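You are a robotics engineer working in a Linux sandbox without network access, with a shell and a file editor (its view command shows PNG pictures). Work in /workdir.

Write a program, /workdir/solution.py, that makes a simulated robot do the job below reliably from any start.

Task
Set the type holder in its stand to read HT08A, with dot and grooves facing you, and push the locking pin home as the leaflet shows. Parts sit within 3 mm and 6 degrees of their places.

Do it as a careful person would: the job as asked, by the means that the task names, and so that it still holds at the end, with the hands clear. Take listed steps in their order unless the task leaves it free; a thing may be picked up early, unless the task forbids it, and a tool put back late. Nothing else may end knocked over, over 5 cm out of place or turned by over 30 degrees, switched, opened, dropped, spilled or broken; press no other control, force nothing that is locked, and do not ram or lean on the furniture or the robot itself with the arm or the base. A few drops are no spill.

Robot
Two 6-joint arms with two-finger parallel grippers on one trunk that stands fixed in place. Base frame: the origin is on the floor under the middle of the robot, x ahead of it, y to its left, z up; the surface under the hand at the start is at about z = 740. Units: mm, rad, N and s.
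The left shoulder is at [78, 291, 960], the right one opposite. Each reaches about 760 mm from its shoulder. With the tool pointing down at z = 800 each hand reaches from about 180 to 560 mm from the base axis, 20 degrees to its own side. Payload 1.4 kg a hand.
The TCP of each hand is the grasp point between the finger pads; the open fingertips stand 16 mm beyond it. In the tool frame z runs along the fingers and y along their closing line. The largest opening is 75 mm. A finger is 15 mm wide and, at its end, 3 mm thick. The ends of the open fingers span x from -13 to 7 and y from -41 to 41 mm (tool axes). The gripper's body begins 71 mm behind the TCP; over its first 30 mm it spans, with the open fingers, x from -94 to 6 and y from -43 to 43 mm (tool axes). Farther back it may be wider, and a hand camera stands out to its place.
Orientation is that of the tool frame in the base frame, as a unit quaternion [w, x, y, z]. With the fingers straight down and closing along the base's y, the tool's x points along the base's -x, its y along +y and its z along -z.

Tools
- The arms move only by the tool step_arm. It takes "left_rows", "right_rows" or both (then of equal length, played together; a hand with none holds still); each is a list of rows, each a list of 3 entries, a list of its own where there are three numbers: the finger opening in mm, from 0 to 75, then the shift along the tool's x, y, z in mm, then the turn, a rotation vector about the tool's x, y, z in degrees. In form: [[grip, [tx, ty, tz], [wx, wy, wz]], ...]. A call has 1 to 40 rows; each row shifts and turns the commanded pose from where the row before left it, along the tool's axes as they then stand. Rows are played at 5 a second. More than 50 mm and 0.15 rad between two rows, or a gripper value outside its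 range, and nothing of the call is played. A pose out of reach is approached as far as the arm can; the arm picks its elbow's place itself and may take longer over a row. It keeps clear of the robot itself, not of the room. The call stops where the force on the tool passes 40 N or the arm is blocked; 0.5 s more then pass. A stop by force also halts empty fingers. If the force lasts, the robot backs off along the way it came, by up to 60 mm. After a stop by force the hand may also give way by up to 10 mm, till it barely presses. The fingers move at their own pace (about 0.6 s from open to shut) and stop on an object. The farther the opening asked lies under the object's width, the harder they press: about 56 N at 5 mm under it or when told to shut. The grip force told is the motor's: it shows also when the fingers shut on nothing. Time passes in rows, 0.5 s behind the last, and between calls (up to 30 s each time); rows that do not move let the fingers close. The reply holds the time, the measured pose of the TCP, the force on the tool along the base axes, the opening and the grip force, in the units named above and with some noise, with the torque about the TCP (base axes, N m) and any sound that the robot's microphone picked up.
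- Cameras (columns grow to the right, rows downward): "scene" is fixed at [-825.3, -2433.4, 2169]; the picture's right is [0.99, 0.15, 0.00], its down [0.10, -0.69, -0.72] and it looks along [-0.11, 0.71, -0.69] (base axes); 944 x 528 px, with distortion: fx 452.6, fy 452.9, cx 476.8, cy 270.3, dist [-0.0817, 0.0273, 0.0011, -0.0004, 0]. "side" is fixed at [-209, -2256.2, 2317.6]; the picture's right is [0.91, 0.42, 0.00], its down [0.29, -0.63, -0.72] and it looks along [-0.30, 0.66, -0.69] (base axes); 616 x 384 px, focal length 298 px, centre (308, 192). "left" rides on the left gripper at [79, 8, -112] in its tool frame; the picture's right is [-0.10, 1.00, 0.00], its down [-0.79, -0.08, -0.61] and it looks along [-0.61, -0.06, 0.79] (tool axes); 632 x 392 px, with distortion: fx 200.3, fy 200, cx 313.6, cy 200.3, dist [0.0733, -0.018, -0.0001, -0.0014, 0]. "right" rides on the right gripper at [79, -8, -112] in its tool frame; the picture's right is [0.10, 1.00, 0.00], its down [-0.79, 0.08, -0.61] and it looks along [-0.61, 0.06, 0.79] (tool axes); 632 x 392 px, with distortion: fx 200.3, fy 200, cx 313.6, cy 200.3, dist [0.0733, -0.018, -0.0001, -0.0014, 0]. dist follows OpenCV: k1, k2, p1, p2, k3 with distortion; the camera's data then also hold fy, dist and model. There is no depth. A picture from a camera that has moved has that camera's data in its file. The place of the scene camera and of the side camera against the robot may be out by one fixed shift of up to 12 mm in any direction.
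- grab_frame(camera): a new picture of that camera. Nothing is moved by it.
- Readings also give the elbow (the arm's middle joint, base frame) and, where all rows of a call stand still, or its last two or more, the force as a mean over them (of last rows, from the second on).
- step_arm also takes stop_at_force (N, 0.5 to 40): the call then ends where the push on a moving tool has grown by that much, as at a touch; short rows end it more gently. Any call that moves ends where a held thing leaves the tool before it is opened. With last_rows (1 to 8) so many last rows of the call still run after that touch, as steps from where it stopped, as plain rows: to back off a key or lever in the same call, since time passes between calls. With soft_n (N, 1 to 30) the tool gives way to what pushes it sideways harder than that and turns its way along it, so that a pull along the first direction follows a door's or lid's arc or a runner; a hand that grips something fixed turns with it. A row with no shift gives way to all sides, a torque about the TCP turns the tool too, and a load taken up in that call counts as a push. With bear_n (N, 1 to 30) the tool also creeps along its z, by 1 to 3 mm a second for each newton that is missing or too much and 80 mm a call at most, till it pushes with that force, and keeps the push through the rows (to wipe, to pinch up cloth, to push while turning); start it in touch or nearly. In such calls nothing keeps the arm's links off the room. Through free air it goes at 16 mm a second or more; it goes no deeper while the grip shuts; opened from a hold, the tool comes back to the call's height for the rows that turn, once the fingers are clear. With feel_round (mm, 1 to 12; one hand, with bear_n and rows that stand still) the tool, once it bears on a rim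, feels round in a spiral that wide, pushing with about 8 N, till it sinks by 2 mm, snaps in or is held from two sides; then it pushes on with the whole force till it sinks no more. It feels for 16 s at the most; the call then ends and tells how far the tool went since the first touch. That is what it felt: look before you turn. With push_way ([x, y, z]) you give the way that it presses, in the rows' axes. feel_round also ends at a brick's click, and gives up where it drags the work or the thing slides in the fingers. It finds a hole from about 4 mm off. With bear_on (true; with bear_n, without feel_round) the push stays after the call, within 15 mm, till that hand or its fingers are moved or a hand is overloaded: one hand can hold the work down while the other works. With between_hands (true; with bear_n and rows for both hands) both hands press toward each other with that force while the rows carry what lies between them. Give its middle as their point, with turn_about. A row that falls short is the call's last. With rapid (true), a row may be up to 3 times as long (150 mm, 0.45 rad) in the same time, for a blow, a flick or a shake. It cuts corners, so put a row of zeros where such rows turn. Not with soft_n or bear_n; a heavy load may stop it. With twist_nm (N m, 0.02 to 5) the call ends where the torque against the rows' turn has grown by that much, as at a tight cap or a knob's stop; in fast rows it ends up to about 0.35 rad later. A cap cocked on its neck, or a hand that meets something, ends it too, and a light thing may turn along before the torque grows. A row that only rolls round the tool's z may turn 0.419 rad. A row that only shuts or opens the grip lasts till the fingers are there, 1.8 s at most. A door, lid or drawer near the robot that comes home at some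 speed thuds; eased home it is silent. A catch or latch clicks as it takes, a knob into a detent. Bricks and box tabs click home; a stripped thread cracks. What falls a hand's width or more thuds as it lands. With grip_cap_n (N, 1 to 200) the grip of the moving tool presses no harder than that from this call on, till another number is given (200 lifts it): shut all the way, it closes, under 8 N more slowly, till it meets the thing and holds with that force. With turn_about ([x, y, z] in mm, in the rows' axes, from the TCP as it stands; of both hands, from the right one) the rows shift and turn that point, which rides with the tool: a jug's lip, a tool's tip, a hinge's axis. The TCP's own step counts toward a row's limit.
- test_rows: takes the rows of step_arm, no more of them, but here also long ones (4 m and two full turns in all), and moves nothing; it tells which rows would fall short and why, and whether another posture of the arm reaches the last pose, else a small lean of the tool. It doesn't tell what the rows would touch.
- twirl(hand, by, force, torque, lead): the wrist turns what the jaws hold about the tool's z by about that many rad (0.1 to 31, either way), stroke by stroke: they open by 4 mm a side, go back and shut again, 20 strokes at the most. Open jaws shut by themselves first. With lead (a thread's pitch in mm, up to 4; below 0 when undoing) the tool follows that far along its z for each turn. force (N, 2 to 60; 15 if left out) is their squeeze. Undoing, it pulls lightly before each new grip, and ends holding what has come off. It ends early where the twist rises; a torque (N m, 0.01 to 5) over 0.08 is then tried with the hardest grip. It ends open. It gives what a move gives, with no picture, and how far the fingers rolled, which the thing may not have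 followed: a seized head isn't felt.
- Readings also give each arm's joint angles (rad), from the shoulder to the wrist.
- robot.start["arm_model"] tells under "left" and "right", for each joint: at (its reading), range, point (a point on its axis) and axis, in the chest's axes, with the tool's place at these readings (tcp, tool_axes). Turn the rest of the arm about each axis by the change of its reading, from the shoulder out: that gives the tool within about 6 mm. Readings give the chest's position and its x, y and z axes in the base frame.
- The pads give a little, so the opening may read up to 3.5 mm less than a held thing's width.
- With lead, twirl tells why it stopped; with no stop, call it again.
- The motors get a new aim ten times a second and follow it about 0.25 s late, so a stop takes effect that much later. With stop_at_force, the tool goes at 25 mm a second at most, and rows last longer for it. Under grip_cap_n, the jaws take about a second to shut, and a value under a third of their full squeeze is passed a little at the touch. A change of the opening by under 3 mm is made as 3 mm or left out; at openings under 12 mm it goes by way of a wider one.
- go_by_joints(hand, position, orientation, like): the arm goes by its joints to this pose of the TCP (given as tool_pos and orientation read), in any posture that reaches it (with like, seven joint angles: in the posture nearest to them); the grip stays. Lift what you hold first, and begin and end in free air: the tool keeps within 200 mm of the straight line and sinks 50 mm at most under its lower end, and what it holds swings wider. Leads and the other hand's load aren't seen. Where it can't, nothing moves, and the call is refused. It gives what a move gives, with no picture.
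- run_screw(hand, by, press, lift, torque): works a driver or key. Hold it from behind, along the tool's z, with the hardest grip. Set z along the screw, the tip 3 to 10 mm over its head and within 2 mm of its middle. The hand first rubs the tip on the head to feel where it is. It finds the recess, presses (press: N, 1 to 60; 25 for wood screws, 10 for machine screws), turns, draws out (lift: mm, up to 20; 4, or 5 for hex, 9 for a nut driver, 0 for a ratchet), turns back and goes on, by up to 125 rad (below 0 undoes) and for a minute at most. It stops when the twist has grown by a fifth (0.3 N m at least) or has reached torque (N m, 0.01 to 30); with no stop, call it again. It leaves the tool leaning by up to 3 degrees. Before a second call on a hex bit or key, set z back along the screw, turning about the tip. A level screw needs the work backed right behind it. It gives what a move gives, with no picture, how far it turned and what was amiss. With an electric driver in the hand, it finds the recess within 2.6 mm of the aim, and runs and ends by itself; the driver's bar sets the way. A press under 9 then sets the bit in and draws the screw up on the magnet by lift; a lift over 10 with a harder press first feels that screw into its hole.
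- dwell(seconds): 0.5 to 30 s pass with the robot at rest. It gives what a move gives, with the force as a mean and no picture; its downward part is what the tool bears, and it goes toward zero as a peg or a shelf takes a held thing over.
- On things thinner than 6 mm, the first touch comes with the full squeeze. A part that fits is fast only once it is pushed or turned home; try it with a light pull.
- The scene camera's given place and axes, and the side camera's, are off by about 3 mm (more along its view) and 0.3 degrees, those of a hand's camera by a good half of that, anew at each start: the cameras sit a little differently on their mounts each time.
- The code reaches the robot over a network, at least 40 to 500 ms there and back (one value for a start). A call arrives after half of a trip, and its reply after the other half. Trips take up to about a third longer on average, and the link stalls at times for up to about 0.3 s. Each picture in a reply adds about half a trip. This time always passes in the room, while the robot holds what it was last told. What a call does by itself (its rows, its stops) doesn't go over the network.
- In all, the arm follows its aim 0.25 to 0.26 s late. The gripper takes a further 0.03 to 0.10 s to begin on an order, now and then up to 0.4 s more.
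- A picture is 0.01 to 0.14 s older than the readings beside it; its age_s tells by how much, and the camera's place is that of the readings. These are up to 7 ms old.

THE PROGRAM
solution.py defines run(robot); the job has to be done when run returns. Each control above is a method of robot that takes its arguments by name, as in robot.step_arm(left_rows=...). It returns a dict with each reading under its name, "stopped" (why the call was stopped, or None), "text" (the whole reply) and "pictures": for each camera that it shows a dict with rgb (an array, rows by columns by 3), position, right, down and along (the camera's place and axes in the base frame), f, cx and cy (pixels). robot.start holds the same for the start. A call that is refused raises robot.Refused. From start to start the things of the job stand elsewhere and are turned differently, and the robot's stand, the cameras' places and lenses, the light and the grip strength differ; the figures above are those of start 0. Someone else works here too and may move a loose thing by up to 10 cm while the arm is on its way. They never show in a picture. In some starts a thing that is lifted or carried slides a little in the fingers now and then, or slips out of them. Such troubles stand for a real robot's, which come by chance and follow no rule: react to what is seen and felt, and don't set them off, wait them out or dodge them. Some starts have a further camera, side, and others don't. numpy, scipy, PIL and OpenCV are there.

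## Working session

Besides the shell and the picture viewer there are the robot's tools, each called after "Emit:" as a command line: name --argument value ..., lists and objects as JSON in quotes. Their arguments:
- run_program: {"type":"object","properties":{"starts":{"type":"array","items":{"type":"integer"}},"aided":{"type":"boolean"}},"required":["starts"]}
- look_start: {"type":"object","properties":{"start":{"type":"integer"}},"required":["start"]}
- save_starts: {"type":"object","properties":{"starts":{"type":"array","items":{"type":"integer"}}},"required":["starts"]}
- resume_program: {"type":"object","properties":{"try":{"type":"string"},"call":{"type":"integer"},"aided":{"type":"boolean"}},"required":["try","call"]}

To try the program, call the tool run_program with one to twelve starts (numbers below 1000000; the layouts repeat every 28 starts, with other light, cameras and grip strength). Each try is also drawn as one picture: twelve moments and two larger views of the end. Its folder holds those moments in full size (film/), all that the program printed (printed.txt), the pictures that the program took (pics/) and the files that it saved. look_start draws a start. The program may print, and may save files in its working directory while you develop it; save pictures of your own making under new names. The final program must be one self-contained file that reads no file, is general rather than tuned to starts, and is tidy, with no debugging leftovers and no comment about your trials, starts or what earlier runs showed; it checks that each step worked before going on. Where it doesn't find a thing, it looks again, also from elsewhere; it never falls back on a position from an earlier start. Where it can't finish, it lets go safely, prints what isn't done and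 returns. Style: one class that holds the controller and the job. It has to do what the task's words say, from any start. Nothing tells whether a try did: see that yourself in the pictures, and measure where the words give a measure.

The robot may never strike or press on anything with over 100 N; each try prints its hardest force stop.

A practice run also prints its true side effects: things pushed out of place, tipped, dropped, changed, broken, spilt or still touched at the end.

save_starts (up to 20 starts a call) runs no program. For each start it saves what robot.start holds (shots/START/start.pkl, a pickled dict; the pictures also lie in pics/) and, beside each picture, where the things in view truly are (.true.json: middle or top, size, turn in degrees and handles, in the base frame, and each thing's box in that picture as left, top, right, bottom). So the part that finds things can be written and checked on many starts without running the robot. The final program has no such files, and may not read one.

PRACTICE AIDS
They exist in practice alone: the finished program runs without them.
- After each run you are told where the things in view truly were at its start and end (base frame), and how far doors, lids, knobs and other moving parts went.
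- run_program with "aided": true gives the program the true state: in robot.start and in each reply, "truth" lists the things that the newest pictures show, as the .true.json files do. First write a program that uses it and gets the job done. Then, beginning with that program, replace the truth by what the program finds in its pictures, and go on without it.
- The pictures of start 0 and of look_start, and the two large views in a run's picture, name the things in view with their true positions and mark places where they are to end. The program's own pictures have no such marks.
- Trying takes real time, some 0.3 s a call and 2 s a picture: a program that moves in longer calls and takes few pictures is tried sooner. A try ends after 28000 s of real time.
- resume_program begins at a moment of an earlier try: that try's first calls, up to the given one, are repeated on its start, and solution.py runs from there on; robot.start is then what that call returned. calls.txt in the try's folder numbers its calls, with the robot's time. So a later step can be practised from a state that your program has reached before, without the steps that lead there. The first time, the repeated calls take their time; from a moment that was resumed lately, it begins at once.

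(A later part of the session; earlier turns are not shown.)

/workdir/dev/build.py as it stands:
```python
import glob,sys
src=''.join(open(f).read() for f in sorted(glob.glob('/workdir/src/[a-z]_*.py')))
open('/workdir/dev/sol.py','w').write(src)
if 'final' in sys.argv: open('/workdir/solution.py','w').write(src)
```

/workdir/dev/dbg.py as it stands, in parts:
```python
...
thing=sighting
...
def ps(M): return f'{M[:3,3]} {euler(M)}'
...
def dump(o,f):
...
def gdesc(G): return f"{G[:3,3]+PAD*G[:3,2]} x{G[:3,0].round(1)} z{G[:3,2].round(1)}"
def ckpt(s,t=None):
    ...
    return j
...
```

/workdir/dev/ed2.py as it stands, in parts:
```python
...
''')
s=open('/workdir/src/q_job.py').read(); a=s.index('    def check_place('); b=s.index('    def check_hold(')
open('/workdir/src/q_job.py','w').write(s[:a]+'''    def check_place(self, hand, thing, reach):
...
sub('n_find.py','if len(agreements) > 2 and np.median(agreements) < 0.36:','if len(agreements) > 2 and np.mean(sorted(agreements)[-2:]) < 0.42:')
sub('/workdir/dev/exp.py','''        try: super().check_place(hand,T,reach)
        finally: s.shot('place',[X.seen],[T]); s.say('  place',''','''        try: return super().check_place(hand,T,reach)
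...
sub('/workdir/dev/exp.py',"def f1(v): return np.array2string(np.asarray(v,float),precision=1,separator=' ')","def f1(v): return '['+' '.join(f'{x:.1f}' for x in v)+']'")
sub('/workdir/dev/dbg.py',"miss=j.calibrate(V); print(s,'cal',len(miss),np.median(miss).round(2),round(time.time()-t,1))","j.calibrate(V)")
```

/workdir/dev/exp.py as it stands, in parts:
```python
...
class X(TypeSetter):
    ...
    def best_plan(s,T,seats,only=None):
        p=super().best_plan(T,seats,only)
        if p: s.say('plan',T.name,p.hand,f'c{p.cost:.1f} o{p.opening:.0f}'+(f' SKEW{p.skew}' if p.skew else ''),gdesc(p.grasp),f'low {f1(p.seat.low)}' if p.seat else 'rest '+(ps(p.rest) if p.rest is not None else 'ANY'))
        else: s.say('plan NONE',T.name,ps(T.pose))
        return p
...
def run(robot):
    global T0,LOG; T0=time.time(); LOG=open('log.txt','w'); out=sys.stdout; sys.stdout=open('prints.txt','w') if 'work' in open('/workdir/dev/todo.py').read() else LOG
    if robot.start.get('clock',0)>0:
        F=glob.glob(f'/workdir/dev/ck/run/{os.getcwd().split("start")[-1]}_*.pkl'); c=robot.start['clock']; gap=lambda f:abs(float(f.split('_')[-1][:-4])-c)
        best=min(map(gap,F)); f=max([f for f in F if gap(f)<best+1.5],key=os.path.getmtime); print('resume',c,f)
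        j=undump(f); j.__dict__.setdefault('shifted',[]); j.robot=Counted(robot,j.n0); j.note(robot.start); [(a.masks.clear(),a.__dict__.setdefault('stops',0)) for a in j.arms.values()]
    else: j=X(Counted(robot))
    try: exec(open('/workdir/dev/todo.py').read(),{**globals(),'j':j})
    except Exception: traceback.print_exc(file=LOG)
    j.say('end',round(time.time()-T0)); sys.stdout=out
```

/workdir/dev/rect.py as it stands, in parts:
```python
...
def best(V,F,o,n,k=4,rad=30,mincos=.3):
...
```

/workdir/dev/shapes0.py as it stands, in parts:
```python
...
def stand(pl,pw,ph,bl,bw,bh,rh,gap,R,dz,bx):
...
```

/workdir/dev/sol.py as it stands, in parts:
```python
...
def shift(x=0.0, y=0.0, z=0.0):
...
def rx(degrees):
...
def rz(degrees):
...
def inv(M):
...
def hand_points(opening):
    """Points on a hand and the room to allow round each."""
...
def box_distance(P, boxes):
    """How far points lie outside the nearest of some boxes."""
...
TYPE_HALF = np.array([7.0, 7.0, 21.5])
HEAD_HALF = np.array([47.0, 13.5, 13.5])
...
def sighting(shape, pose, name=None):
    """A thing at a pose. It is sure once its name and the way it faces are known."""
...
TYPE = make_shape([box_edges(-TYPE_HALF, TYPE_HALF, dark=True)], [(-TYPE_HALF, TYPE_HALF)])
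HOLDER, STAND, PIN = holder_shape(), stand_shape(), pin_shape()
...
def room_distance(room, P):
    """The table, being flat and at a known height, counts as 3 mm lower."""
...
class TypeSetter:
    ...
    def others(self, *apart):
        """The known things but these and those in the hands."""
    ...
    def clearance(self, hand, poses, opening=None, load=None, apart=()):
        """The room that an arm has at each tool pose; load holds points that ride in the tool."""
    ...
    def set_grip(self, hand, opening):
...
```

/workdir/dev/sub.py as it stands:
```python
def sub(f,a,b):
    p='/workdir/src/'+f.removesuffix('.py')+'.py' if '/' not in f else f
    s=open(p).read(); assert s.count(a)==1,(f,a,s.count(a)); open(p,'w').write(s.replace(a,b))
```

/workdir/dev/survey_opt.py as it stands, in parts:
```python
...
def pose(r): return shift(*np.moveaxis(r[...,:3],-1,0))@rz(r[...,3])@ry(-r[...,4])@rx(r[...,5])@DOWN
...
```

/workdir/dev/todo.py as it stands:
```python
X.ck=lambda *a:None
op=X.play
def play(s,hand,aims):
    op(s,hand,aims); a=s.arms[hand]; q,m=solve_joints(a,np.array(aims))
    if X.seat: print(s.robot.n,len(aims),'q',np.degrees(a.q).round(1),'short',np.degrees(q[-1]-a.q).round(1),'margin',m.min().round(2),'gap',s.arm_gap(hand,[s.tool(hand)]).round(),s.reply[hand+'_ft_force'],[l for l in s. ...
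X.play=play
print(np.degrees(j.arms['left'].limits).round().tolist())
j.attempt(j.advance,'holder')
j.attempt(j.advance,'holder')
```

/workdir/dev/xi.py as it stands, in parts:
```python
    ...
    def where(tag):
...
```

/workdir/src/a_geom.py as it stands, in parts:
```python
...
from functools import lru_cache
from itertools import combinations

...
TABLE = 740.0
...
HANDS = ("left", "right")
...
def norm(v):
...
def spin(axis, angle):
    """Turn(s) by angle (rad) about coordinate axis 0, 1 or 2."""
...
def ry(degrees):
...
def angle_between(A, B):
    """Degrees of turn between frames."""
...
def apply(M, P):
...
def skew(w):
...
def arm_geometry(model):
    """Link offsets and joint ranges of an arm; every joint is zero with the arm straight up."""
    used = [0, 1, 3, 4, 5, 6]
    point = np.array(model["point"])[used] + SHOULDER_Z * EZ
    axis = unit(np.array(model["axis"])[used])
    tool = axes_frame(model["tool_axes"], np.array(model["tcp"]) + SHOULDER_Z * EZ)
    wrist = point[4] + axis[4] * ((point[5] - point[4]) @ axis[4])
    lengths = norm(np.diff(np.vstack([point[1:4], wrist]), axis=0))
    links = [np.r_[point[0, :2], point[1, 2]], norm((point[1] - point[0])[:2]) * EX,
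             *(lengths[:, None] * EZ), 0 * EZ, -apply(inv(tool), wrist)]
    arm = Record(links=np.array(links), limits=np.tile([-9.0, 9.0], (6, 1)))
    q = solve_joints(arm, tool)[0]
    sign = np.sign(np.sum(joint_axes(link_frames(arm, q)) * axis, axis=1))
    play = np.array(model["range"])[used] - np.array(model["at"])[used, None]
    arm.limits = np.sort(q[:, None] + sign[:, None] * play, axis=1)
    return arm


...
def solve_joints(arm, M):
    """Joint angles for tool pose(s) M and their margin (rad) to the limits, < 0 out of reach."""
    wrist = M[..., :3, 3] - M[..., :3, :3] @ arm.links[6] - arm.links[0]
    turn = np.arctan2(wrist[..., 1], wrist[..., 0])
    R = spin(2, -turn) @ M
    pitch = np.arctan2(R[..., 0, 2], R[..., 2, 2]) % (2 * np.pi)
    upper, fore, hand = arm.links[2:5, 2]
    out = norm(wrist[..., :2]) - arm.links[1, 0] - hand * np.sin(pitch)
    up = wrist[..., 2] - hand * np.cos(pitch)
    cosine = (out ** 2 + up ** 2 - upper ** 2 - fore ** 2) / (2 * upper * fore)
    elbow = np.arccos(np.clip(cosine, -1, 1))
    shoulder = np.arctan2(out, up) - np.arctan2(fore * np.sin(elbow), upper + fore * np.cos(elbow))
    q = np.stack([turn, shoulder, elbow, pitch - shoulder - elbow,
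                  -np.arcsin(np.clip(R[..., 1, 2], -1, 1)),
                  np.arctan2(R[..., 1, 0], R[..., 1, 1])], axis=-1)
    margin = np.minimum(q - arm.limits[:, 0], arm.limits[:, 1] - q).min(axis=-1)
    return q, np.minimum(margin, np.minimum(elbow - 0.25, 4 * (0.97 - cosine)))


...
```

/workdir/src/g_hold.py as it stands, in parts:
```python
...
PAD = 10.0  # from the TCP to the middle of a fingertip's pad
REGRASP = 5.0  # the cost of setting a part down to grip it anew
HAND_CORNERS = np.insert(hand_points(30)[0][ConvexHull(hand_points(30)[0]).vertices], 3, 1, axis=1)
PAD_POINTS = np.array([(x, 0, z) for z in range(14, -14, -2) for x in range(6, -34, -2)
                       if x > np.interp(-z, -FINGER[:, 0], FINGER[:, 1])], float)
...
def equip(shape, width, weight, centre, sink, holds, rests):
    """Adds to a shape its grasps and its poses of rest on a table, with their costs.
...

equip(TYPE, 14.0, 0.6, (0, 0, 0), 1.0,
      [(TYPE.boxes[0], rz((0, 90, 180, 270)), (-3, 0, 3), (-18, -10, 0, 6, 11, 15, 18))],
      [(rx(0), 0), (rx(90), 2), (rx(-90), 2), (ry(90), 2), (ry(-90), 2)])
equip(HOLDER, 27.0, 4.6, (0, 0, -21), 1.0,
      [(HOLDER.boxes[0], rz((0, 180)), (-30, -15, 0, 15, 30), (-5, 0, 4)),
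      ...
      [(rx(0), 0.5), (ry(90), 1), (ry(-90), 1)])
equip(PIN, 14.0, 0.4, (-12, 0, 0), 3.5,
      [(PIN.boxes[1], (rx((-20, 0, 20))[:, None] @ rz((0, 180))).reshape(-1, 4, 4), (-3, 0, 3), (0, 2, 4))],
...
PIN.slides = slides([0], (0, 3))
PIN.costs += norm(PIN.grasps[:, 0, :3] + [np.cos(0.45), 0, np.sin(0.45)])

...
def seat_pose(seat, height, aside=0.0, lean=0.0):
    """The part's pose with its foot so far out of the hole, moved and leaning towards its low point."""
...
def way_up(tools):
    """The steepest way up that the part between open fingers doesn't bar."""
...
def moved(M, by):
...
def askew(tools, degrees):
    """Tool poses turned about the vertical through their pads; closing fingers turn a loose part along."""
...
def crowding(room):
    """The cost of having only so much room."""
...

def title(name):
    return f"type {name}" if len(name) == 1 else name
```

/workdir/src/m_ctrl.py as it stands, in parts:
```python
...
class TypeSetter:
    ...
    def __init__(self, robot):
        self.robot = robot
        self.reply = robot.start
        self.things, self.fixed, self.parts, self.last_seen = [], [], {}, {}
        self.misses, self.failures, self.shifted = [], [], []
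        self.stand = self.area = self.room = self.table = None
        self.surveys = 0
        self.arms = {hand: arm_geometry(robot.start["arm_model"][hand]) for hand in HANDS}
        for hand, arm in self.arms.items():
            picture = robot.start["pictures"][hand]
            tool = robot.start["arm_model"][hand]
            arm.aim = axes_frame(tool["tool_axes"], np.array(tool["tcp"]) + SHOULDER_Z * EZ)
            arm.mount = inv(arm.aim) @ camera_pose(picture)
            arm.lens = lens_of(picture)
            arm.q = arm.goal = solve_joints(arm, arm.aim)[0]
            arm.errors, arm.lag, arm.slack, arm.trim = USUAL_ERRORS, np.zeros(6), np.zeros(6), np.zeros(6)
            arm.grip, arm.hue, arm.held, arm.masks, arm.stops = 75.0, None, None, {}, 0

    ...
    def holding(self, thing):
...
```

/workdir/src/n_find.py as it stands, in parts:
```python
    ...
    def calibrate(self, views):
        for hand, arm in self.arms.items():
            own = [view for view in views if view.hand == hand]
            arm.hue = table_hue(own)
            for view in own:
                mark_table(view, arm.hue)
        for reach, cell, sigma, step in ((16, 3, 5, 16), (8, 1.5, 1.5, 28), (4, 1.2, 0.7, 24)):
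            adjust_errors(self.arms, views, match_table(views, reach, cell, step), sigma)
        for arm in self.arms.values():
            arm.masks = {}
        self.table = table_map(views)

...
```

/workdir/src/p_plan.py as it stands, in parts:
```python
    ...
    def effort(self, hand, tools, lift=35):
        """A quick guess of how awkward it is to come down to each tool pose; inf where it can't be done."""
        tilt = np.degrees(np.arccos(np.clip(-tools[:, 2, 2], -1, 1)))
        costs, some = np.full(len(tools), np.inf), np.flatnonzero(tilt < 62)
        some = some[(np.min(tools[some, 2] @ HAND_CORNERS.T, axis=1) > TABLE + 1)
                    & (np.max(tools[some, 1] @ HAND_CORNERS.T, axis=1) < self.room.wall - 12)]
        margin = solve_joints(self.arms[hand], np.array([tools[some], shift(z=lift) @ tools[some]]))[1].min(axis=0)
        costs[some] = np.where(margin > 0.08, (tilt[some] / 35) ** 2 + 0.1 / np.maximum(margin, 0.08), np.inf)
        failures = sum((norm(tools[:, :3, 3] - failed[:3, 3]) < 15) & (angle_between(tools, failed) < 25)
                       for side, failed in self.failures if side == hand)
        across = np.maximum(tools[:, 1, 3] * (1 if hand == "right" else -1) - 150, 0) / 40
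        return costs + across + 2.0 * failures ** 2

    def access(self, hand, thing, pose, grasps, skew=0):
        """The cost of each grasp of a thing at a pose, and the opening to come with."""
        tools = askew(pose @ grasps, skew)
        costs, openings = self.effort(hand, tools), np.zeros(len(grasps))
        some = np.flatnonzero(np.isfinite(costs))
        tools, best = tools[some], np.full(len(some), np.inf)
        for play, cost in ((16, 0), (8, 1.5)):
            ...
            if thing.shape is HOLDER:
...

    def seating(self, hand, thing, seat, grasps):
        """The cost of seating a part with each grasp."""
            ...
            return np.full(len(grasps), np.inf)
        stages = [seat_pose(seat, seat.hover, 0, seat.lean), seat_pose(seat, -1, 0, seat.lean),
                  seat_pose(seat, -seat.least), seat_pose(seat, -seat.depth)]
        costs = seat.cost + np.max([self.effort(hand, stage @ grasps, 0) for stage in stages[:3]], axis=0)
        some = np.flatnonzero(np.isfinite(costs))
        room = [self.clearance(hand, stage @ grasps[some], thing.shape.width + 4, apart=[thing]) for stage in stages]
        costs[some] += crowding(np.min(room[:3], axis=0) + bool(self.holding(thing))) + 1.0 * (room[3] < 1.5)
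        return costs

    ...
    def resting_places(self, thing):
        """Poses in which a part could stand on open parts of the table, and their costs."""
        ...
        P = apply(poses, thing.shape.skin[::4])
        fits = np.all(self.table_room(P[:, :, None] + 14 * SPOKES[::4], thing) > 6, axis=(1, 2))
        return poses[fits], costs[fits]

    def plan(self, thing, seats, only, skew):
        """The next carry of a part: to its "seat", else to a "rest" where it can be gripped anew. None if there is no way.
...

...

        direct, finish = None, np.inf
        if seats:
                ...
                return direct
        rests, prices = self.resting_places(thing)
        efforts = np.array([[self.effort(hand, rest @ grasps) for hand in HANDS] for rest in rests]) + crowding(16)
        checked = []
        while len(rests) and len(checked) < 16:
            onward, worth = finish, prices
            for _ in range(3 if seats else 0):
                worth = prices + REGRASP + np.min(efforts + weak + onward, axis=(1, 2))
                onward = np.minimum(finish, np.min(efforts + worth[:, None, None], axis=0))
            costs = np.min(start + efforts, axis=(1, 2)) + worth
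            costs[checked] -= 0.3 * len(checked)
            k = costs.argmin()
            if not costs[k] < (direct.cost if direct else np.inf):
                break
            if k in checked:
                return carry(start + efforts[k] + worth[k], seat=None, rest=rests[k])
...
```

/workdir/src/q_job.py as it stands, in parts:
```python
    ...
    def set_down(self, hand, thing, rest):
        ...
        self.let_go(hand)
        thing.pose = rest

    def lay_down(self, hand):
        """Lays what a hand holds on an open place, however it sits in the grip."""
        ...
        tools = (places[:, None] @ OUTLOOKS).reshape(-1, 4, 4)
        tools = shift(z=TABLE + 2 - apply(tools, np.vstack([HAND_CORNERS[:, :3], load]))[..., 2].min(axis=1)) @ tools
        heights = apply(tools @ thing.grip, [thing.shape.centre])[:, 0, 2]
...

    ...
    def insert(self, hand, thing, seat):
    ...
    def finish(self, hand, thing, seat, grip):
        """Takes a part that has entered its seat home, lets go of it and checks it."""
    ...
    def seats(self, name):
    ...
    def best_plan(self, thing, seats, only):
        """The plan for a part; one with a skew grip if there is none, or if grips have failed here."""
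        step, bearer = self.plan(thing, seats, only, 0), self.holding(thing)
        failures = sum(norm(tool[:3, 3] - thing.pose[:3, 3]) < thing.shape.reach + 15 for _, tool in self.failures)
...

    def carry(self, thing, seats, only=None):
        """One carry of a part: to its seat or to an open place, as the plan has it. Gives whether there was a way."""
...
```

```bash
cd /workdir && cat src/e_room.py
```

```text
# ---------------------------------------------------------------- what stands on the table

TALLEST = 835.0
LEAFLET_SLOPE = 1.8
CELL = 4.0
CORNER = np.array([140.0, -360.0, TABLE + 2])
GRID = (145, 215, 21)
VOXELS = (CORNER + CELL * lattice(*map(np.arange, GRID))).astype(np.float32)


def voxel_pixels(view):
    """The voxels that a view sees from near enough, and the number of the pixel of each."""
    if not hasattr(view, "voxels"):
        pose = view.pose.astype(np.float32)
        near = np.flatnonzero(norm(VOXELS - pose[:3, 3]) < 520)
        u, v = np.round(project(Record(lens=view.lens, pose=pose), VOXELS[near])).astype(np.int32).T
        inside = (u >= 0) & (u < view.lens.size[0]) & (v >= 0) & (v < view.lens.size[1])
        near, pixels = near[inside].astype(np.int32), (v * view.lens.size[0] + u)[inside]
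        shown = view.clear.ravel()[pixels] > 0
        view.voxels = near[shown], pixels[shown]
    return view.voxels


def vote(views, known=()):
    """For each kind of pixel, in how many views each voxel lies on it."""
    votes = np.zeros((8, len(VOXELS)), np.uint8)
    for view in views:
        voxels, pixels = voxel_pixels(view)
        kinds = np.where(silhouette(view, known, 2) & (view.kinds != BARE), KNOWN, view.kinds)
        votes[kinds.ravel()[pixels], voxels] += 1
    return votes.reshape((8,) + GRID).astype(np.float32)


def at_voxels(volume, P, order=0):
    index = np.moveaxis((P - CORNER) / CELL, -1, 0)
    return ndimage.map_coordinates(volume, index, order=order, mode="nearest")


def hull(votes):
    """The share of the views that don't see through each voxel, and the table's extent."""
    seen = votes.sum(axis=0)
    through = votes[BARE] + votes[WOOD] * (VOXELS[:, 2].reshape(GRID) > TABLE + 18) + 0.3 * votes[KNOWN]
    solid = 1 - through / (seen - 0.7 * votes[KNOWN] + 1e-3)
    bare = erode((votes[BARE][..., 0] > 0.5 * seen[..., 0]) | (votes[WOOD][..., 4] > 0.5 * seen[..., 4]), 3)
    labels = ndimage.label(bare)[0]
    bare = np.pad(labels == np.bincount(labels[labels > 0], minlength=2).argmax(), 20)
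    closed = ndimage.distance_transform_edt(ndimage.distance_transform_edt(~bare) < 14) > 12
    return solid, ndimage.binary_fill_holes(closed)[20:-20, 20:-20]


def inside_things(things, margin):
    inside = np.zeros(len(VOXELS), bool)
    for thing in things:
        near = np.flatnonzero(norm(VOXELS - thing.pose[:3, 3].astype(np.float32)) < thing.shape.radius + margin)
        inside[near] |= box_distance(apply(inv(thing.pose), VOXELS[near]), thing.shape.boxes) < margin
    return inside.reshape(GRID)


def map_room(views, things, stand):
    """What is in the way besides the known things: low clutter, the leaflets and the wall."""
    solid, extent = hull(vote(views, things))
    filled = (solid > 0.83) | inside_things(things, 0)
    layers = np.argmax(np.pad(np.cumsum(np.where(filled, 1, -1.5), axis=2), ((0, 0), (0, 0), (1, 0))), axis=2)
    x, y, _ = np.moveaxis(VOXELS.reshape(GRID + (3,))[..., 0, :], 2, 0)
    free = extent & (layers < 3)
    wall = np.median(np.max(y * free, axis=1)[free.any(axis=1)])
    front = np.median(x[free.argmax(axis=0), 0][free.any(axis=0)])
    before_table = (np.cumsum(free, axis=0) == 0) & (x < front + 25)
    layers[before_table | (y > wall - 12) | inside_things(things, 6).any(axis=2)] = 0
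    unseen_top, behind_stand = layers == GRID[2], x > stand.pose[0, 3] + 90
    leaflets = 3 + LEAFLET_SLOPE * np.cumsum(unseen_top & behind_stand, axis=0)
    least = np.where(behind_stand & (y > stand.pose[1, 3] - 240), 0, GRID[2] + 3)
    layers = np.where(unseen_top, np.maximum(leaflets, least), layers)
    return clear_room(Record(layers=layers, wall=wall, table=erode(extent & ~before_table, 3) > 0), ())


def clear_room(room, things):
    """Takes out of the map what has turned out to be these things."""
    room.layers = ndimage.grey_opening(room.layers * ~inside_things(things, 8).any(axis=2), 2)
    distance = CELL * (ndimage.distance_transform_edt(np.arange(52) >= room.layers[..., None]) - 0.5)
    room.distance = distance.astype(np.float32)
    return room


def room_distance(room, P):
    """The table, being flat and at a known height, counts as 3 mm lower."""
    return np.minimum(at_voxels(room.distance, P, 1), np.minimum(P[..., 2] - TABLE + 3, room.wall - P[..., 1]))


# ---------------------------------------------------------------- searching for the parts

def edge_score(edges, poses, views, level):
    """How well the edges lie on those of the pictures at each pose."""
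    poses, edges = poses.astype(np.float32), edges.astype(np.float32)
    total, count = np.zeros(len(poses)), np.zeros(len(poses))
    for view in views:
        near = np.flatnonzero(lookup(view.clear, project(view, poses[:, :3, 3]))
                              * (norm(poses[:, :3, 3] - view.pose[:3, 3]) < 450))
        if len(near):
            seen = inv(view.pose).astype(np.float32) @ poses[near]
            uv = to_pixels(view.lens, apply(seen, edges[:, 0]))
            along = doubled(to_pixels(view.lens, apply(seen, edges[:, 0] + edges[:, 1])) - uv)
            shown = facing(edges, -np.einsum("nji,nj->ni", seen[:, :3, :3], seen[:, :3, 3])) * lookup(view.clear, uv)
            total[near] += np.sum(np.sum(sample(view.fields[level], uv) * along, axis=2) * shown, axis=1)
            count[near] += shown.sum(axis=1)
    return total / (count + 0.4 * len(edges))


def distinct(poses, scores, count, reach, gap):
    """The best poses that differ by gap at the points in reach."""
    order = np.argsort(-scores)[:200 * count]
    marks, kept = apply(poses[order], reach).reshape(len(order), -1), []
    open_ = np.ones(len(order), bool)
    while open_.any() and len(kept) < count:
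        kept.append(open_.argmax())
        open_ &= norm(marks - marks[kept[-1]]) > gap
    return poses[order[kept]]


def climb(edges, poses, views, rounds, turning=(1, 1, 1), tries=40):
    """Shakes each pose towards a better score, by (mm, degrees, blur level) a round."""
    random = np.random.default_rng(0)
    for move, degrees, level in rounds:
        x = random.normal(size=(len(poses), tries, 6)) * np.r_[[move] * 3, np.radians(degrees) * np.array(turning)]
        x[:, 0] = 0
        shaken = np.repeat(poses[:, None], tries, axis=1)
        shaken[..., :3, 3] += x[..., :3]
        shaken[..., :3, :3] = (Rotation.from_rotvec(x[..., 3:].reshape(-1, 3)).as_matrix()
                               .reshape(x.shape[:2] + (3, 3)) @ shaken[..., :3, :3])
        scores = edge_score(edges, shaken.reshape(-1, 4, 4), views, level).reshape(-1, tries)
        poses = shaken[np.arange(len(poses)), scores.argmax(axis=1)]
    return poses, scores.max(axis=1)


def pointing(step, lowest=0, highest=90):
    """Frames whose x axes cover a band of the sphere, with their y axes level."""
    return np.concatenate([rz(np.linspace(0, 360, max(1, round(360 * np.cos(np.radians(up)) / step)), endpoint=False))
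                           @ ry(-up) for up in np.arange(lowest, highest + 1, step)])


def views_of(views, point, reach=450):
    return [view for view in views
            if norm(view.pose[:3, 3] - point) < reach and lookup(view.clear, project(view, point[None]))[0]]


def sunk(thing, others):
    """How deep a thing's pose puts it into the table or into other things."""
    P = apply(thing.pose, thing.shape.skin)
    return max([TABLE - P[:, 2].min()] + [-box_distance(apply(inv(o.pose), P), o.shape.boxes).min() for o in others])


def come_to_rest(thing, views, others):
    """Lays a part that is nearly flat on the table or on another thing exactly there; gives whether it is."""
    up = max(np.vstack([thing.pose[:3, :3].T, -thing.pose[:3, :3].T]), key=lambda axis: axis[2])
    pose = twisted(thing.pose, np.r_[0, 0, 0, np.cross(up, EZ)])
    lowest, steps = apply(pose, thing.shape.skin)[:, 2].min(), np.arange(7, -7, -0.25)
    plumb = np.r_[apply(pose, thing.shape.centre)[:2], lowest] + np.outer(steps, EZ)
    solid = plumb[:, 2] < TABLE
    for other in others:
        solid |= box_distance(apply(inv(other.pose), plumb), other.shape.boxes) < 0
    if up[2] < 0.96 or solid.argmax() == 0:
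        return False
    flat = refit(sighting(detailed(thing), shift(z=steps[solid.argmax()]) @ pose), views_of(views, pose[:3, 3]), RESTING,
                 others=others, reaches=(3, 2, 1.5, 1.5))
    if flat.agreement < thing.agreement - 0.1:
        return False
    thing.pose = flat.pose
    return True


def best_fit(shape, poses, views, prior=LOOSE, others=()):
    fits = [refit(sighting(shape, pose), views_of(views, pose[:3, 3]), prior, others=others,
                  reaches=(3, 2, 2, 1.5, 1.5)) for pose in poses]
    for thing in fits:
        thing.agreement -= 0.04 * max(sunk(thing, others) - 3.5, 0)
    return max(fits, key=lambda thing: (thing.agreement - 0.33) * np.sqrt(thing.samples), default=None)


def find_fixture(shape, views, solid, extent, turn, others=()):
    """Finds a thing that stands on the table, turned by up to so many degrees from facing the robot."""
    low, high = max(shape.boxes, key=lambda box: box[1, 2] * np.prod(box[1] - box[0]))
    inner = (low + high) / 2 + (high - low) * lattice((-0.35, 0, 0.35), (-0.3, 0.3), (-0.2, 0.25))
    places = shift(*VOXELS.reshape(GRID + (3,))[extent, 0, :2].T, TABLE) @ rz(-90)
    places = places[np.sum(at_voxels(solid * ~inside_things(others, 0), apply(places, inner)) < 0.6, axis=1) < 2]
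    if not len(places):
        return None
    poses = (places[:, None] @ rz(np.arange(-turn, turn + 1, 5))).reshape(-1, 4, 4)
    poses = distinct(poses, edge_score(shape.edges[::6], poses, views, 1), 8, np.zeros((1, 3)), 10)
    poses, scores = climb(shape.edges[::2], poses, views, [(1.5, 2, 1), (1, 1, 0), (0.5, 0.5, 0)], (0, 0, 1))
    return best_fit(shape, poses[np.argsort(-scores)[:3]], views, spread(3, (0.2, 0.2, 5)), others)


def line_field(views, where):
    """For each voxel a matrix T, such that d T d tells how well the views show an edge along d."""
    field, count = np.zeros((len(VOXELS), 3, 3), np.float32), np.full(len(VOXELS), 1, np.float32)
    for view in views:
        voxels = voxel_pixels(view)[0]
        voxels = voxels[where.ravel()[voxels]]
        uv = project(view, VOXELS[voxels])
        J = np.stack([project(view, VOXELS[voxels] + d) - uv for d in np.eye(3)], axis=2)
        J /= norm(J.reshape(-1, 6))[:, None, None] / np.sqrt(2) + 1e-6
        c, s = sample(view.fields[1], uv).T
        field[voxels] += np.swapaxes(J, 1, 2) @ np.moveaxis([[c, s], [s, -c]], 2, 0) @ J
        count[voxels] += 1
    return field.reshape(-1, 9) / count[:, None]


def voxel_steps(P):
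    return np.round(P / CELL).astype(int) @ [GRID[1] * GRID[2], GRID[2], 1]


def red_dot(pose, views, others):
    """Evidence that the holder's dot is where this pose has it; below 0 if it is seen not to be."""
    dot, evidence = apply(pose, lattice((-2, 2), [-13.5], (-13, -9))), 0.0
    for view in views:
        toward = view.pose[:3, 3] - dot[0]
        weight = np.clip(-2 * unit(toward) @ pose[:3, 1] - 0.3, 0, 1) * in_sight(view, dot, others).all()
        warm = sample(view.hue[..., 0], project(view, np.vstack([dot, dot + 14 * pose[:3, 0], dot - 14 * pose[:3, 0]])))
        evidence += weight * (norm(toward) < 450) * np.clip(4 * (warm[:4].mean() - np.median(warm[4:])) - 0.8, -0.5, 1)
    return evidence


def turn_to_dot(holder, views, others):
    poses = [holder.pose, holder.pose @ rz(180)]
    evidence = [red_dot(pose, views, others) for pose in poses]
    holder.pose, holder.sure = poses[np.argmax(evidence)], abs(evidence[0] - evidence[1]) > 0.45
    return holder


def find_holder(views, solid, extent, others):
    solid = np.clip((solid - 0.5) / 0.3, 0, 1) * ~inside_things(others, 1) * extent[..., None]
    core = ndimage.uniform_filter(solid, 5)
    field = line_field(views, ndimage.maximum_filter(core, 9) > 0.5)
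    core = core.ravel()
    centres = np.flatnonzero((core > 0.55) & (VOXELS[:, 2] > TABLE + 11) & (VOXELS[:, 2] < TABLE + 68))
    rolls, rails = rx(np.arange(0, 90, 15)), lattice(np.linspace(-40, 40, 7), (-13.5, 13.5), (-13.5, 13.5))
    poses, merits = [np.zeros((0, 4, 4))], []
    for axis in pointing(7):
        d = axis[:3, 0]
        full = centres[(np.abs(VOXELS[centres, 2] - TABLE - 45) < 41 - 40 * d[2]) | (d[2] > 0.9)]
        full = full[core.take(full[:, None] + voxel_steps(np.outer((-34, -17, 17, 34), d)), mode="clip").min(axis=1) > 0.5]
        lines = field @ np.outer(d, d).ravel().astype(np.float32)
        merit = lines.take(full[:, None, None] + voxel_steps(apply(axis @ rolls, rails)), mode="clip").mean(axis=2)
        order = np.argsort(-merit.max(axis=1))
        best = order[np.unique(np.round(VOXELS[full[order], :2] / 24) @ [100, 1], return_index=True)[1]]
        poses.append(shift(*VOXELS[full[best]].T) @ axis @ rolls[merit[best].argmax(axis=1)])
        merits += list(merit[best].max(axis=1))
    if not merits:
        return []
    poses, merits = np.concatenate(poses), np.array(merits)
    cells = np.round(poses[:, :2, 3] / 60) @ [100, 1]
    poses = np.concatenate([distinct(poses[cells == cell], merits[cells == cell], 4, np.outer((-40, 40), EX), 16)
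                            for cell in np.unique(cells) if merits[cells == cell].max() > 0.45 * merits.max()])
    prism = box_edges(-HEAD_HALF, HEAD_HALF, gap=13)
    poses, scores = climb(prism, poses, views, [(2, 4, 1), (1.5, 3, 1), (1, 2, 1), (1, 2, 0), (0.6, 1, 0)])
    poses = distinct(poses, scores, 20, np.outer((-40, 40), EX), 6)
    poses = (poses[:, None] @ rx(np.arange(0, 360, 90)) @ shift(z=13.5)).reshape(-1, 4, 4)
    poses = poses[apply(poses, HOLDER.skin)[..., 2].min(axis=1) > TABLE - 9]
    poses = poses[np.argsort(-edge_score(HOLDER.edges, poses, views, 0))[:8]]
    poses, scores = climb(HOLDER.edges[::2], poses, views, [(1.5, 1.5, 0), (0.7, 0.7, 0)])
    holder = best_fit(HOLDER, poses[np.argsort(-scores)[:5]], views, others=others)
    holder.name = "holder"
    return [turn_to_dot(holder, views, others)]


def find_pin(views, votes, extent, others):
    brass = ndimage.gaussian_filter(votes[BRASS] / (votes.sum(axis=0) + 1), 0.7) * extent[..., None]
    brass[inside_things(others, 2)] = 0
    found = []
    for _ in range(3):
        if brass.max() < 0.12:
            break
        head = VOXELS[brass.argmax()]
        brass[(norm(VOXELS - head) < 25).reshape(GRID)] = 0
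        poses = shift(*head) @ pointing(3, -30, 30) @ shift(-PIN_HEAD / 2)
        rod = edge((-84, 0, 0), (-1, 0, 0), EZ, -EZ, gap=5)
        poses = poses[apply(poses, rod[:1, 0])[:, 0, 2] > TABLE - 4]
        poses = distinct(poses, edge_score(rod, poses, views, 1), 3, rod[:1, 0], 12)
        poses, _ = climb(rod, poses, views, [(1.5, 1.5, 1), (1, 1, 1)])
        found.append(best_fit(PIN, poses, views, others=others))
        found[-1].name, found[-1].sure = "pin", True
    return sorted(found, key=lambda thing: thing.agreement)[-1:]
```

```bash
cd /workdir && cat > /tmp/e1.py <<'EOF'
import sys; sys.path.insert(0,'dev')
from sub import sub
sub('src/a_geom.py','''sign[:, None] * play, axis=1)
''','''sign[:, None] * play, axis=1)
    arm.limits[2, 0] = 0.25  # a straight elbow can't be steered
''')
sub('src/a_geom.py','np.minimum(margin, np.minimum(elbow - 0.25, 4 * (0.97 - cosine)))','np.minimum(margin, 4 * (0.97 - cosine))')
sub('src/n_find.py','''            arm.masks = {}
''','''            arm.masks, arm.limits = {}, arm.limits + arm.errors[:6, None]
''')
sub('src/g_hold.py','''HAND_CORNERS = np.insert(hand_points(30)[0][ConvexHull(hand_points(30)[0]).vertices], 3, 1, axis=1)
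''','''HAND_CORNERS, CORNER_ROOM = (values[ConvexHull(hand_points(26)[0]).vertices] for values in hand_points(26))
''')
sub('src/p_plan.py','''        some = some[(np.min(tools[some, 2] @ HAND_CORNERS.T, axis=1) > TABLE + 1)
                    & (np.max(tools[some, 1] @ HAND_CORNERS.T, axis=1) < self.room.wall - 12)]
''','''        corners = apply(tools[some], HAND_CORNERS)
        some = some[np.all((corners[..., 2] - CORNER_ROOM > TABLE - 1) & (corners[..., 1] < self.room.wall - 12), axis=1)]
''')
sub('src/p_plan.py','0.1 / np.maximum(margin, 0.08)','0.15 / np.maximum(margin, 0.08)')
sub('src/q_job.py','HAND_CORNERS[:, :3]','HAND_CORNERS')
sub('src/p_plan.py','''seat_pose(seat, -1, 0, seat.lean),
                  seat_pose(seat, -seat.least), seat_pose(seat, -seat.depth)]
        costs = seat.cost + np.max([self.effort(hand, stage @ grasps, 0) for stage in stages[:3]], axis=0)
''','''seat_pose(seat, -1, 0, seat.lean), seat_pose(seat, 2),
                  seat_pose(seat, -seat.least), seat_pose(seat, -seat.depth)]
        costs = seat.cost + np.max([self.effort(hand, stage @ grasps, 0) for stage in stages[:-1]], axis=0)
''')
sub('src/p_plan.py','np.min(room[:3], axis=0) + bool(self.holding(thing))) + 1.0 * (room[3] < 1.5)','np.min(room[:-1], axis=0) + bool(self.holding(thing))) + 1.0 * (room[-1] < 1.5)')
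s=open('src/p_plan.py').read()
a=s.index('        rests, prices = self.resting_places(thing)\n        efforts')
s=s[:a]+'''        rests, prices = self.resting_places(thing)
        efforts = np.array([[self.effort(hand, rest @ grasps) for hand in HANDS] for rest in rests]) + crowding(16)
        checked = np.zeros(len(rests), bool)
        while len(rests):
            doubts = np.where(checked, 0, 0.3 * checked.sum() if checked.sum() < 48 else np.inf)
            cost, chain = cheapest_chain(start, efforts, prices + doubts, weak, finish)
            if not cost < (direct.cost if direct else np.inf):
                break
            if checked[chain].all():
                return carry(start + efforts[chain[0]], seat=None, rest=rests[chain[0]])
            k = chain[checked[chain].argmin()]
            efforts[k], checked[k] = [self.access(hand, thing, rests[k], grasps)[0] for hand in HANDS], True
        return direct if seats else carry(start + 99, seat=None, rest=None)
'''
s=s.replace('direct, finish = None, np.inf','direct = finish = None')
s=s.replace('''        fits = np.all(self.table_room''','''        costs += sum(3.0 * alike(poses, rest) for name, rest in self.rested if name == thing.name)
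        fits = np.all(self.table_room''')
s=s.replace('''sum((norm(tools[:, :3, 3] - failed[:3, 3]) < 15) & (angle_between(tools, failed) < 25)
                       for side, failed in self.failures if side == hand)''','''sum(alike(tools, failed) for side, failed in self.failures if side == hand)''')
open('src/p_plan.py','w').write(s)
sub('src/g_hold.py','''def title(name):''','''def alike(poses, pose):
    return (norm(poses[:, :3, 3] - pose[:3, 3]) < 15) & (angle_between(poses, pose) < 25)


def cheapest_chain(start, efforts, prices, weak, finish):
    """The cost of the best way over one to three rests, and those rests.

    Costs are by hand and grasp: start to pick the part up, efforts to reach it at each rest, weak for the hold and
    finish to seat it. Without finish the way ends at its first rest."""
    onward, worth = finish, prices
    for _ in range(0 if finish is None else 3):
        worth = prices + REGRASP + np.min(efforts + (weak + onward), axis=(1, 2))
        onward = np.minimum(finish, np.min(efforts + worth[:, None, None], axis=0))
    costs = np.min(start + efforts, axis=(1, 2)) + worth
    chain = [costs.argmin()]
    while finish is not None and len(chain) < 3:
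        side, k = np.unravel_index(np.argmin(efforts[chain[-1]] + weak + onward), finish.shape)
        if finish[side, k] <= onward[side, k]:
            break
        chain.append(np.argmin(efforts[:, side, k] + worth))
    return costs.min(), chain


def title(name):''')
sub('src/m_ctrl.py','self.misses, self.failures, self.shifted = [], [], []','self.misses, self.failures, self.shifted, self.rested = [], [], [], []')
sub('src/q_job.py','''        thing.pose = rest
''','''        thing.pose = rest
        self.rested.append((thing.name, rest))
''')
sub('dev/dbg.py',"j.__dict__.setdefault('shifted',[])","j.__dict__.setdefault('shifted',[]); j.__dict__.setdefault('rested',[])")
sub('dev/exp.py',"j.__dict__.setdefault('shifted',[]);","j.__dict__.setdefault('shifted',[]); j.__dict__.setdefault('rested',[]);")
EOF
python3 /tmp/e1.py && python3 dev/build.py && cat > /tmp/t1.py <<'EOF'
import sys; sys.path.insert(0,'/workdir/dev')
from dbg import *
j=ckpt(7,1466)
for a in j.arms.values(): a.limits[2,0]=.25
T=j.parts['A']; print(ps(T.pose), ps(j.stand.pose), j.room.wall)
for k in range(5):
    t=time.time(); p=j.best_plan(T,j.seats('A'),None)
    if not p: print('none'); break
    print(round(time.time()-t,1),p.hand,round(p.cost,1),p.skew,gdesc(p.grasp),'SEAT' if p.seat else ps(p.rest))
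    if p.seat: break
    T.pose=p.rest; j.rested.append(('A',p.rest))
EOF
python3 /tmp/t1.py
```

```text
[480. 380. 747.] [ 90.   0. -90.] [571.01 145.96 739.04] [ -0.11   0.13 -90.38] 496.0
6.7 left 4.5 0 [0. 3. 6.] x[-0.  -0.2  1. ] z[-0.  -1.  -0.2] [ 380. -100.  747.] [  90.    0. -135.]
3.6 right 9.9 0 [ 0.  3. 18.] x[ 0.   0.5 -0.9] z[-0.  -0.9 -0.5] [ 380.  -100.   761.5] [  0.   0. 135.]
1.5 left 8.6 0 [-0. -3. 18.] x[-0.  -0.9 -0.3] z[ 0.   0.3 -0.9] SEAT
```

```bash
cd /workdir && cat > /tmp/e1.py <<'EOF'
import sys; sys.path.insert(0,'dev')
from sub import sub
sub('src/g_hold.py','''    costs = np.min(start + efforts, axis=(1, 2)) + worth
    chain = [costs.argmin()]
''','''    chain = [np.argmin(np.min(start + efforts, axis=(1, 2)) + worth)]
''')
sub('src/g_hold.py','return costs.min(), chain','return start + efforts[chain[0]] + worth[chain[0]], chain')
sub('src/g_hold.py','The cost of the best way over one to three rests, and those rests.','The costs of the best way over one to three rests, and those rests.')
sub('src/p_plan.py','''            cost, chain = cheapest_chain(start, efforts, prices + doubts, weak, finish)
            if not cost <''','''            costs, chain = cheapest_chain(start, efforts, prices + doubts, weak, finish)
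            if not costs.min() <''')
sub('src/p_plan.py','carry(start + efforts[chain[0]], seat','carry(costs, seat')
EOF
python3 /tmp/e1.py && python3 dev/build.py && ls dev/ck/run | sed 's/_.*//' | sort -n | uniq -c | tr '\n' ' ' && nproc && cat > dev/drops.py <<'EOF'
import sys; sys.path.insert(0,'/workdir/dev')
from dbg import *
from multiprocessing import Pool
def scene(s):
    F=sorted(glob.glob(f'/workdir/dev/ck/run/{s}_*.pkl'),key=os.path.getmtime,reverse=True)
    for f in F:
        try: j=ckpt(s,float(f.split('_')[-1][:-4]))
        except Exception: continue
        if len(j.fixed) in (3,4) and not any(a.held for a in j.arms.values()): return j
def drop(j,rng):
    O=j.others()
    while True:
        p=j.stand.pose[:3,3]+[rng.normal()*55,rng.normal()*55,0]; best=None
        yaw=rng.uniform(0,360); 
        for pitch in range(-45,46,3):
            R=shift(p[0],p[1],0)@rz(yaw)@rx(90+pitch)@rz(0)
            Z=np.arange(TABLE+6,TABLE+50,.5); P=apply(shift(z=Z)@R,TYPE.skin)
            d=P[...,2].min(1)-TABLE
            for o in O: d=np.minimum(d,box_distance(apply(inv(o.pose),P),o.shape.boxes).min(1))
            ok=np.flatnonzero(d>-.3)
            if len(ok) and (best is None or Z[ok[0]]<best[0]): best=Z[ok[0]],shift(z=Z[ok[0]])@R
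        if best and best[0]<TABLE+26 and room_distance(j.room,apply(best[1],TYPE.skin)).min()>0: return best[1]@rz(90*rng.integers(4))
def test(s):
    j=scene(s); rng=np.random.default_rng(s); out=[]
    for a in j.arms.values(): a.limits[2,0]=.25
    j.failures=[]
    for k in range(30):
        T=sighting(TYPE,drop(j,rng),'8'); T.sure=True; j.things.append(T); ok=None
        for sk in SK:
            if any(np.isfinite(j.access(h,T,T.pose,TYPE.grasps,sk)[0]).any() for h in HANDS): ok=sk; break
        out.append((s,ok,T.pose,inv(j.stand.pose)@T.pose)); j.things.remove(T)
    return out
SK=(0,20,-20,40,-40)
if __name__=='__main__':
    R=sum(Pool(4).map(test,[13,5,7,9,10,12,2]),[]); pickle.dump(R,open('/tmp/drops.pkl','wb'))
    from collections import Counter; print(Counter(r[1] for r in R))
    for s,ok,P,Q in R:
        if ok is None: print(s,Q[:3,3].round(),Q[:3,2].round(1))
EOF
time python3 dev/drops.py
```

```text
     15 0       7 1      16 2      14 3      13 4      33 5      82 6     192 7      92 8      30 9      30 10      17 11      22 12      25 13      56 14 2
Counter({0: 153, None: 25, -20: 10, 40: 8, 20: 7, -40: 7})
13 [-20.  73.   7.] [-0.8 -0.6 -0. ]
13 [-38.  40.  17.] [-0.7  0.5 -0.5]
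13 [-12.  59.   7.] [-1.  -0.3 -0. ]
13 [-36.  57.   7.] [ 0.9 -0.4  0. ]
13 [11. 52. 19.] [-0.1  0.8 -0.5]
13 [-1. 44. 22.] [ 0.8 -0.3  0.5]
13 [-3. 59.  8.] [-0.6 -0.8 -0. ]
5 [ 27. -34.  15.] [-0.9 -0.3  0. ]
7 [27. 74.  8.] [-1.   0.2 -0. ]
7 [32. 49. 12.] [-0.1  1.  -0.2]
7 [66. 42.  8.] [-0.8  0.6 -0. ]
7 [-63.  49.  12.] [ 0.2  1.  -0.2]
7 [ 1. 36. 15.] [-1.   0.2 -0. ]
7 [46. 42. 14.] [-0.5  0.8 -0.2]
9 [ 54. 120.   7.] [0.2 1.  0. ]
9 [28. 52. 10.] [-0.9 -0.5 -0.1]
9 [-44.  14.  15.] [ 0.1 -1.  -0. ]
10 [ 8. 33. 15.] [ 1.  -0.1 -0. ]
12 [29. 54.  7.] [ 0.9 -0.3  0. ]
12 [ 2. 73.  7.] [0.3 0.9 0. ]
12 [47. 42. 14.] [ 0.3  0.9 -0.1]
12 [-37.  31.  15.] [0.6 0.8 0. ]
2 [-83.   4.   7.] [ 0. -1. -0.]
2 [-10. -50.   7.] [ 1.  -0.1  0. ]
2 [ 12. -46.   7.] [1. 0. 0.]
real	2m39.142s
user	5m8.253s
sys	0m3.787s
```

```bash
cd /workdir && grep -n "width\|skew" src/[g-q]*.py | cut -c1-190
```

```text
src/g_hold.py:31:def equip(shape, width, weight, centre, sink, holds, rests):
src/g_hold.py:35:    shape.width, shape.weight, shape.centre, shape.sink = width, weight, np.array(centre, float), sink
src/g_hold.py:97:def askew(tools, degrees):
src/m_ctrl.py:82:        return self.reply[hand + "_width"]
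src/m_ctrl.py:89:        arm, other, width = self.arms[hand], other_hand(hand), round(self.opening(hand))
src/m_ctrl.py:90:        if width not in arm.masks:
src/m_ctrl.py:91:            arm.masks[width] = own_hand_mask(arm.lens, true_mount(arm), width)
src/m_ctrl.py:92:        return 1 - (arm.masks[width] | other_arm_mask(view, self.frames(other), self.opening(other)))
src/p_plan.py:16:    def access(self, hand, thing, pose, grasps, skew=0):
src/p_plan.py:18:        tools = askew(pose @ grasps, skew)
src/p_plan.py:23:            opening, trying = round(thing.shape.width + play + 0.7 * abs(skew)), np.flatnonzero(best > cost + 1)
src/p_plan.py:42:        room = [self.clearance(hand, stage @ grasps[some], thing.shape.width + 4, apart=[thing]) for stage in stages]
src/p_plan.py:72:    def plan(self, thing, seats, only, skew):
src/p_plan.py:82:            start, openings = np.swapaxes([self.access(hand, thing, thing.pose, grasps, skew) for hand in HANDS], 0, 1)
src/p_plan.py:83:            start += weak + abs(skew) / 8
src/p_plan.py:89:            return Record(hand=HANDS[side], grasp=grasps[k], opening=openings[side, k], skew=skew, cost=costs.min(), **goal)
src/q_job.py:19:        tool = askew(thing.pose @ step.grasp, step.skew)
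src/q_job.py:22:        tool = askew(self.check_place(hand, thing, 9) @ step.grasp, step.skew)
src/q_job.py:25:        tool = askew(self.check_place(hand, thing, 4) @ step.grasp, step.skew)
src/q_job.py:35:        if not -3.5 < self.opening(hand) - thing.shape.width < 1.5:
src/q_job.py:96:        self.set_grip(hand, thing.shape.width + 9)
src/q_job.py:276:        """The plan for a part; one with a skew grip if there is none, or if grips have failed here."""
src/q_job.py:281:        steps = [step] + [self.plan(thing, seats, only, skew) for skew in (20, -20, 40, -40)]
src/q_job.py:296:            with self.risking(step.hand, askew(thing.pose @ step.grasp, step.skew)):
```

```bash
cd /workdir && cat > /tmp/e1.py <<'EOF'
import sys; sys.path.insert(0,'dev')
from sub import sub
sub('src/a_geom.py','import combinations','import combinations, product')
sub('src/g_hold.py','def equip(shape, width, weight','def equip(shape, size, weight')
sub('src/g_hold.py','shape.width, shape.weight, shape.centre, shape.sink = width, weight,','shape.size, shape.weight, shape.centre, shape.sink = np.array(size), weight,')
sub('src/g_hold.py','''equip(TYPE, 14.0, 0.6, (0, 0, 0), 1.0,
      [(TYPE.boxes[0], rz((0, 90, 180, 270)), (-3, 0, 3), (-18, -10, 0, 6, 11, 15, 18))],''','''def span(shape, grasps):
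    """The width of a part between the fingers."""
    return shape.size[np.abs(grasps[..., :3, 1]).argmax(axis=-1)]


equip(TYPE, 2 * TYPE_HALF, 0.6, (0, 0, 0), 1.0,
      [(TYPE.boxes[0], rz((0, 90, 180, 270)), (-3, 0, 3), (-18, -10, 0, 6, 11, 15, 18)),
       (TYPE.boxes[0], rx((-90, 90)), (-2, 2), (-2, 2))],''')
sub('src/g_hold.py','equip(HOLDER, 27.0,','equip(HOLDER, 2 * HEAD_HALF,')
sub('src/g_hold.py','equip(PIN, 14.0,','equip(PIN, (18, 14, 14),')
sub('src/g_hold.py','''PIN.costs +=''','''TYPE.costs += 3.0 * (span(TYPE, TYPE.grasps) > ENDWISE)
PIN.costs +=''')
sub('src/g_hold.py','''REGRASP =''','''ENDWISE = 40.0  # a grip that is wider holds a type by its ends
SKEWS = [[(20, 0), (-20, 0), (40, 0), (-40, 0), (0, 18), (0, -18)], list(product((20, -20, 40, -40), (18, -18)))]
REGRASP =''')
sub('src/g_hold.py','''def askew(tools, degrees):
    """Tool poses turned about the vertical through their pads; closing fingers turn a loose part along."""
    pads = shift(*np.moveaxis(tools[..., :3, 3] + PAD * tools[..., :3, 2], -1, 0))
    return pads @ rz(degrees) @ inv(pads) @ tools
''','''def askew(tools, skew):
    """Tool poses turned and leant sideways about their pads; closing fingers turn a loose part along."""
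    pads = (shift(*np.moveaxis(tools[..., :3, 3] + PAD * tools[..., :3, 2], -1, 0))
            @ spin(2, np.arctan2(tools[..., 1, 1], tools[..., 0, 1])))
    return pads @ rz(skew[0]) @ ry(skew[1]) @ inv(pads) @ tools
''')
s=open('src/p_plan.py').read()
a=s.index('    def access('); b=s.index('    def seating(')
s=s[:a]+'''    def access(self, hand, thing, pose, grasps, skew=(0, 0)):
        """The cost of each grasp of a thing at a pose, and the opening to come with."""
        tools, widths = askew(pose @ grasps, skew), span(thing.shape, grasps)
        efforts = self.effort(hand, tools) + np.where(any(skew) & (widths > ENDWISE), np.inf, np.abs(skew) @ [0.125, 0.2])
        costs, openings = np.full(len(grasps), np.inf), np.zeros(len(grasps))
        for width, (play, price) in product(np.unique(widths), ((16, 0), (8, 1.5))):
            opening = round(min(width + play + np.abs(skew) @ [0.7, 0.15], 75))
            some = np.flatnonzero((widths == width) & (costs > efforts + price + 1))
            way = moved(tools[some], np.array([0, 12, 30])[:, None, None] * way_up(tools[some])).reshape(-1, 4, 4)
            room = self.clearance(hand, way, opening, apart=[thing])
            if thing.shape is HOLDER:
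                room[box_distance(apply(inv(pose) @ way, hand_points(opening)[0][::3]), HOLDER.boxes).min(axis=1) < 3] = 0
            cost = efforts[some] + price + crowding(room.reshape(3, -1).min(axis=0))
            openings[some[cost < costs[some]]] = opening
            costs[some] = np.minimum(costs[some], cost)
        return costs, openings

'''+s[b:]
s=s.replace('start += weak + abs(skew) / 8','start += weak')
s=s.replace('''        some = np.flatnonzero(np.isfinite(costs))
        room = [self.clearance(hand, stage @ grasps[some], thing.shape.width + 4,''','''        costs[span(thing.shape, grasps) > ENDWISE] = np.inf
        some = np.flatnonzero(np.isfinite(costs))
        room = [self.clearance(hand, stage @ grasps[some], thing.shape.size[1] + 4,''')
open('src/p_plan.py','w').write(s)
sub('src/q_job.py','self.opening(hand) - thing.shape.width <','self.opening(hand) - span(thing.shape, inv(thing.grip)) <')
sub('src/q_job.py','self.set_grip(hand, thing.shape.width + 9)','self.set_grip(hand, span(thing.shape, inv(thing.grip)) + 9)')
sub('src/q_job.py','''self.plan(thing, seats, only, 0), self''','''self.plan(thing, seats, only, (0, 0)), self''')
sub('src/q_job.py','''        steps = [step] + [self.plan(thing, seats, only, skew) for skew in (20, -20, 40, -40)]
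        return min(filter(None, steps), key=lambda step: step.cost, default=None)
''','''        for skews in SKEWS:
            steps = [step] + [self.plan(thing, seats, only, skew) for skew in skews]
            if any(steps):
                return min(filter(None, steps), key=lambda step: step.cost)
        return None
''')
sub('dev/drops.py','SK=(0,20,-20,40,-40)','SK=[(0,0)]+SKEWS[0]+SKEWS[1]')
sub('dev/drops.py','Pool(4)','Pool(2)')
sub('dev/exp.py',"if p.skew else","if any(p.skew) else")
EOF
python3 /tmp/e1.py && python3 dev/build.py && time python3 dev/drops.py
```

```text
Counter({(0, 0): 171, None: 14, (-20, 0): 8, (0, 18): 4, (40, 0): 4, (20, 0): 3, (-40, 0): 3, (0, -18): 2, (20, -18): 1})
13 [-20.  73.   7.] [-0.8 -0.6 -0. ]
13 [-12.  59.   7.] [-1.  -0.3 -0. ]
13 [-1. 44. 22.] [ 0.8 -0.3  0.5]
13 [-3. 59.  8.] [-0.6 -0.8 -0. ]
7 [27. 74.  8.] [-1.   0.2 -0. ]
7 [32. 49. 12.] [-0.1  1.  -0.2]
7 [66. 42.  8.] [-0.8  0.6 -0. ]
7 [ 1. 36. 15.] [-1.   0.2 -0. ]
7 [46. 42. 14.] [-0.5  0.8 -0.2]
9 [ 54. 120.   7.] [0.2 1.  0. ]
9 [-44.  14.  15.] [ 0.1 -1.  -0. ]
12 [29. 54.  7.] [ 0.9 -0.3  0. ]
12 [ 2. 73.  7.] [0.3 0.9 0. ]
12 [-37.  31.  15.] [0.6 0.8 0. ]
real	2m46.978s
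user	5m24.498s
sys	0m3.720s
```

```bash
cd /workdir && echo 'j.work()' > dev/todo.py && rm -f dev/ck/run/{0,1,2,3,4,6,8,11,14}_*.pkl; df -h . | tail -1
```

```text
/dev/vda        252G  9.3G   72G  12% /
```

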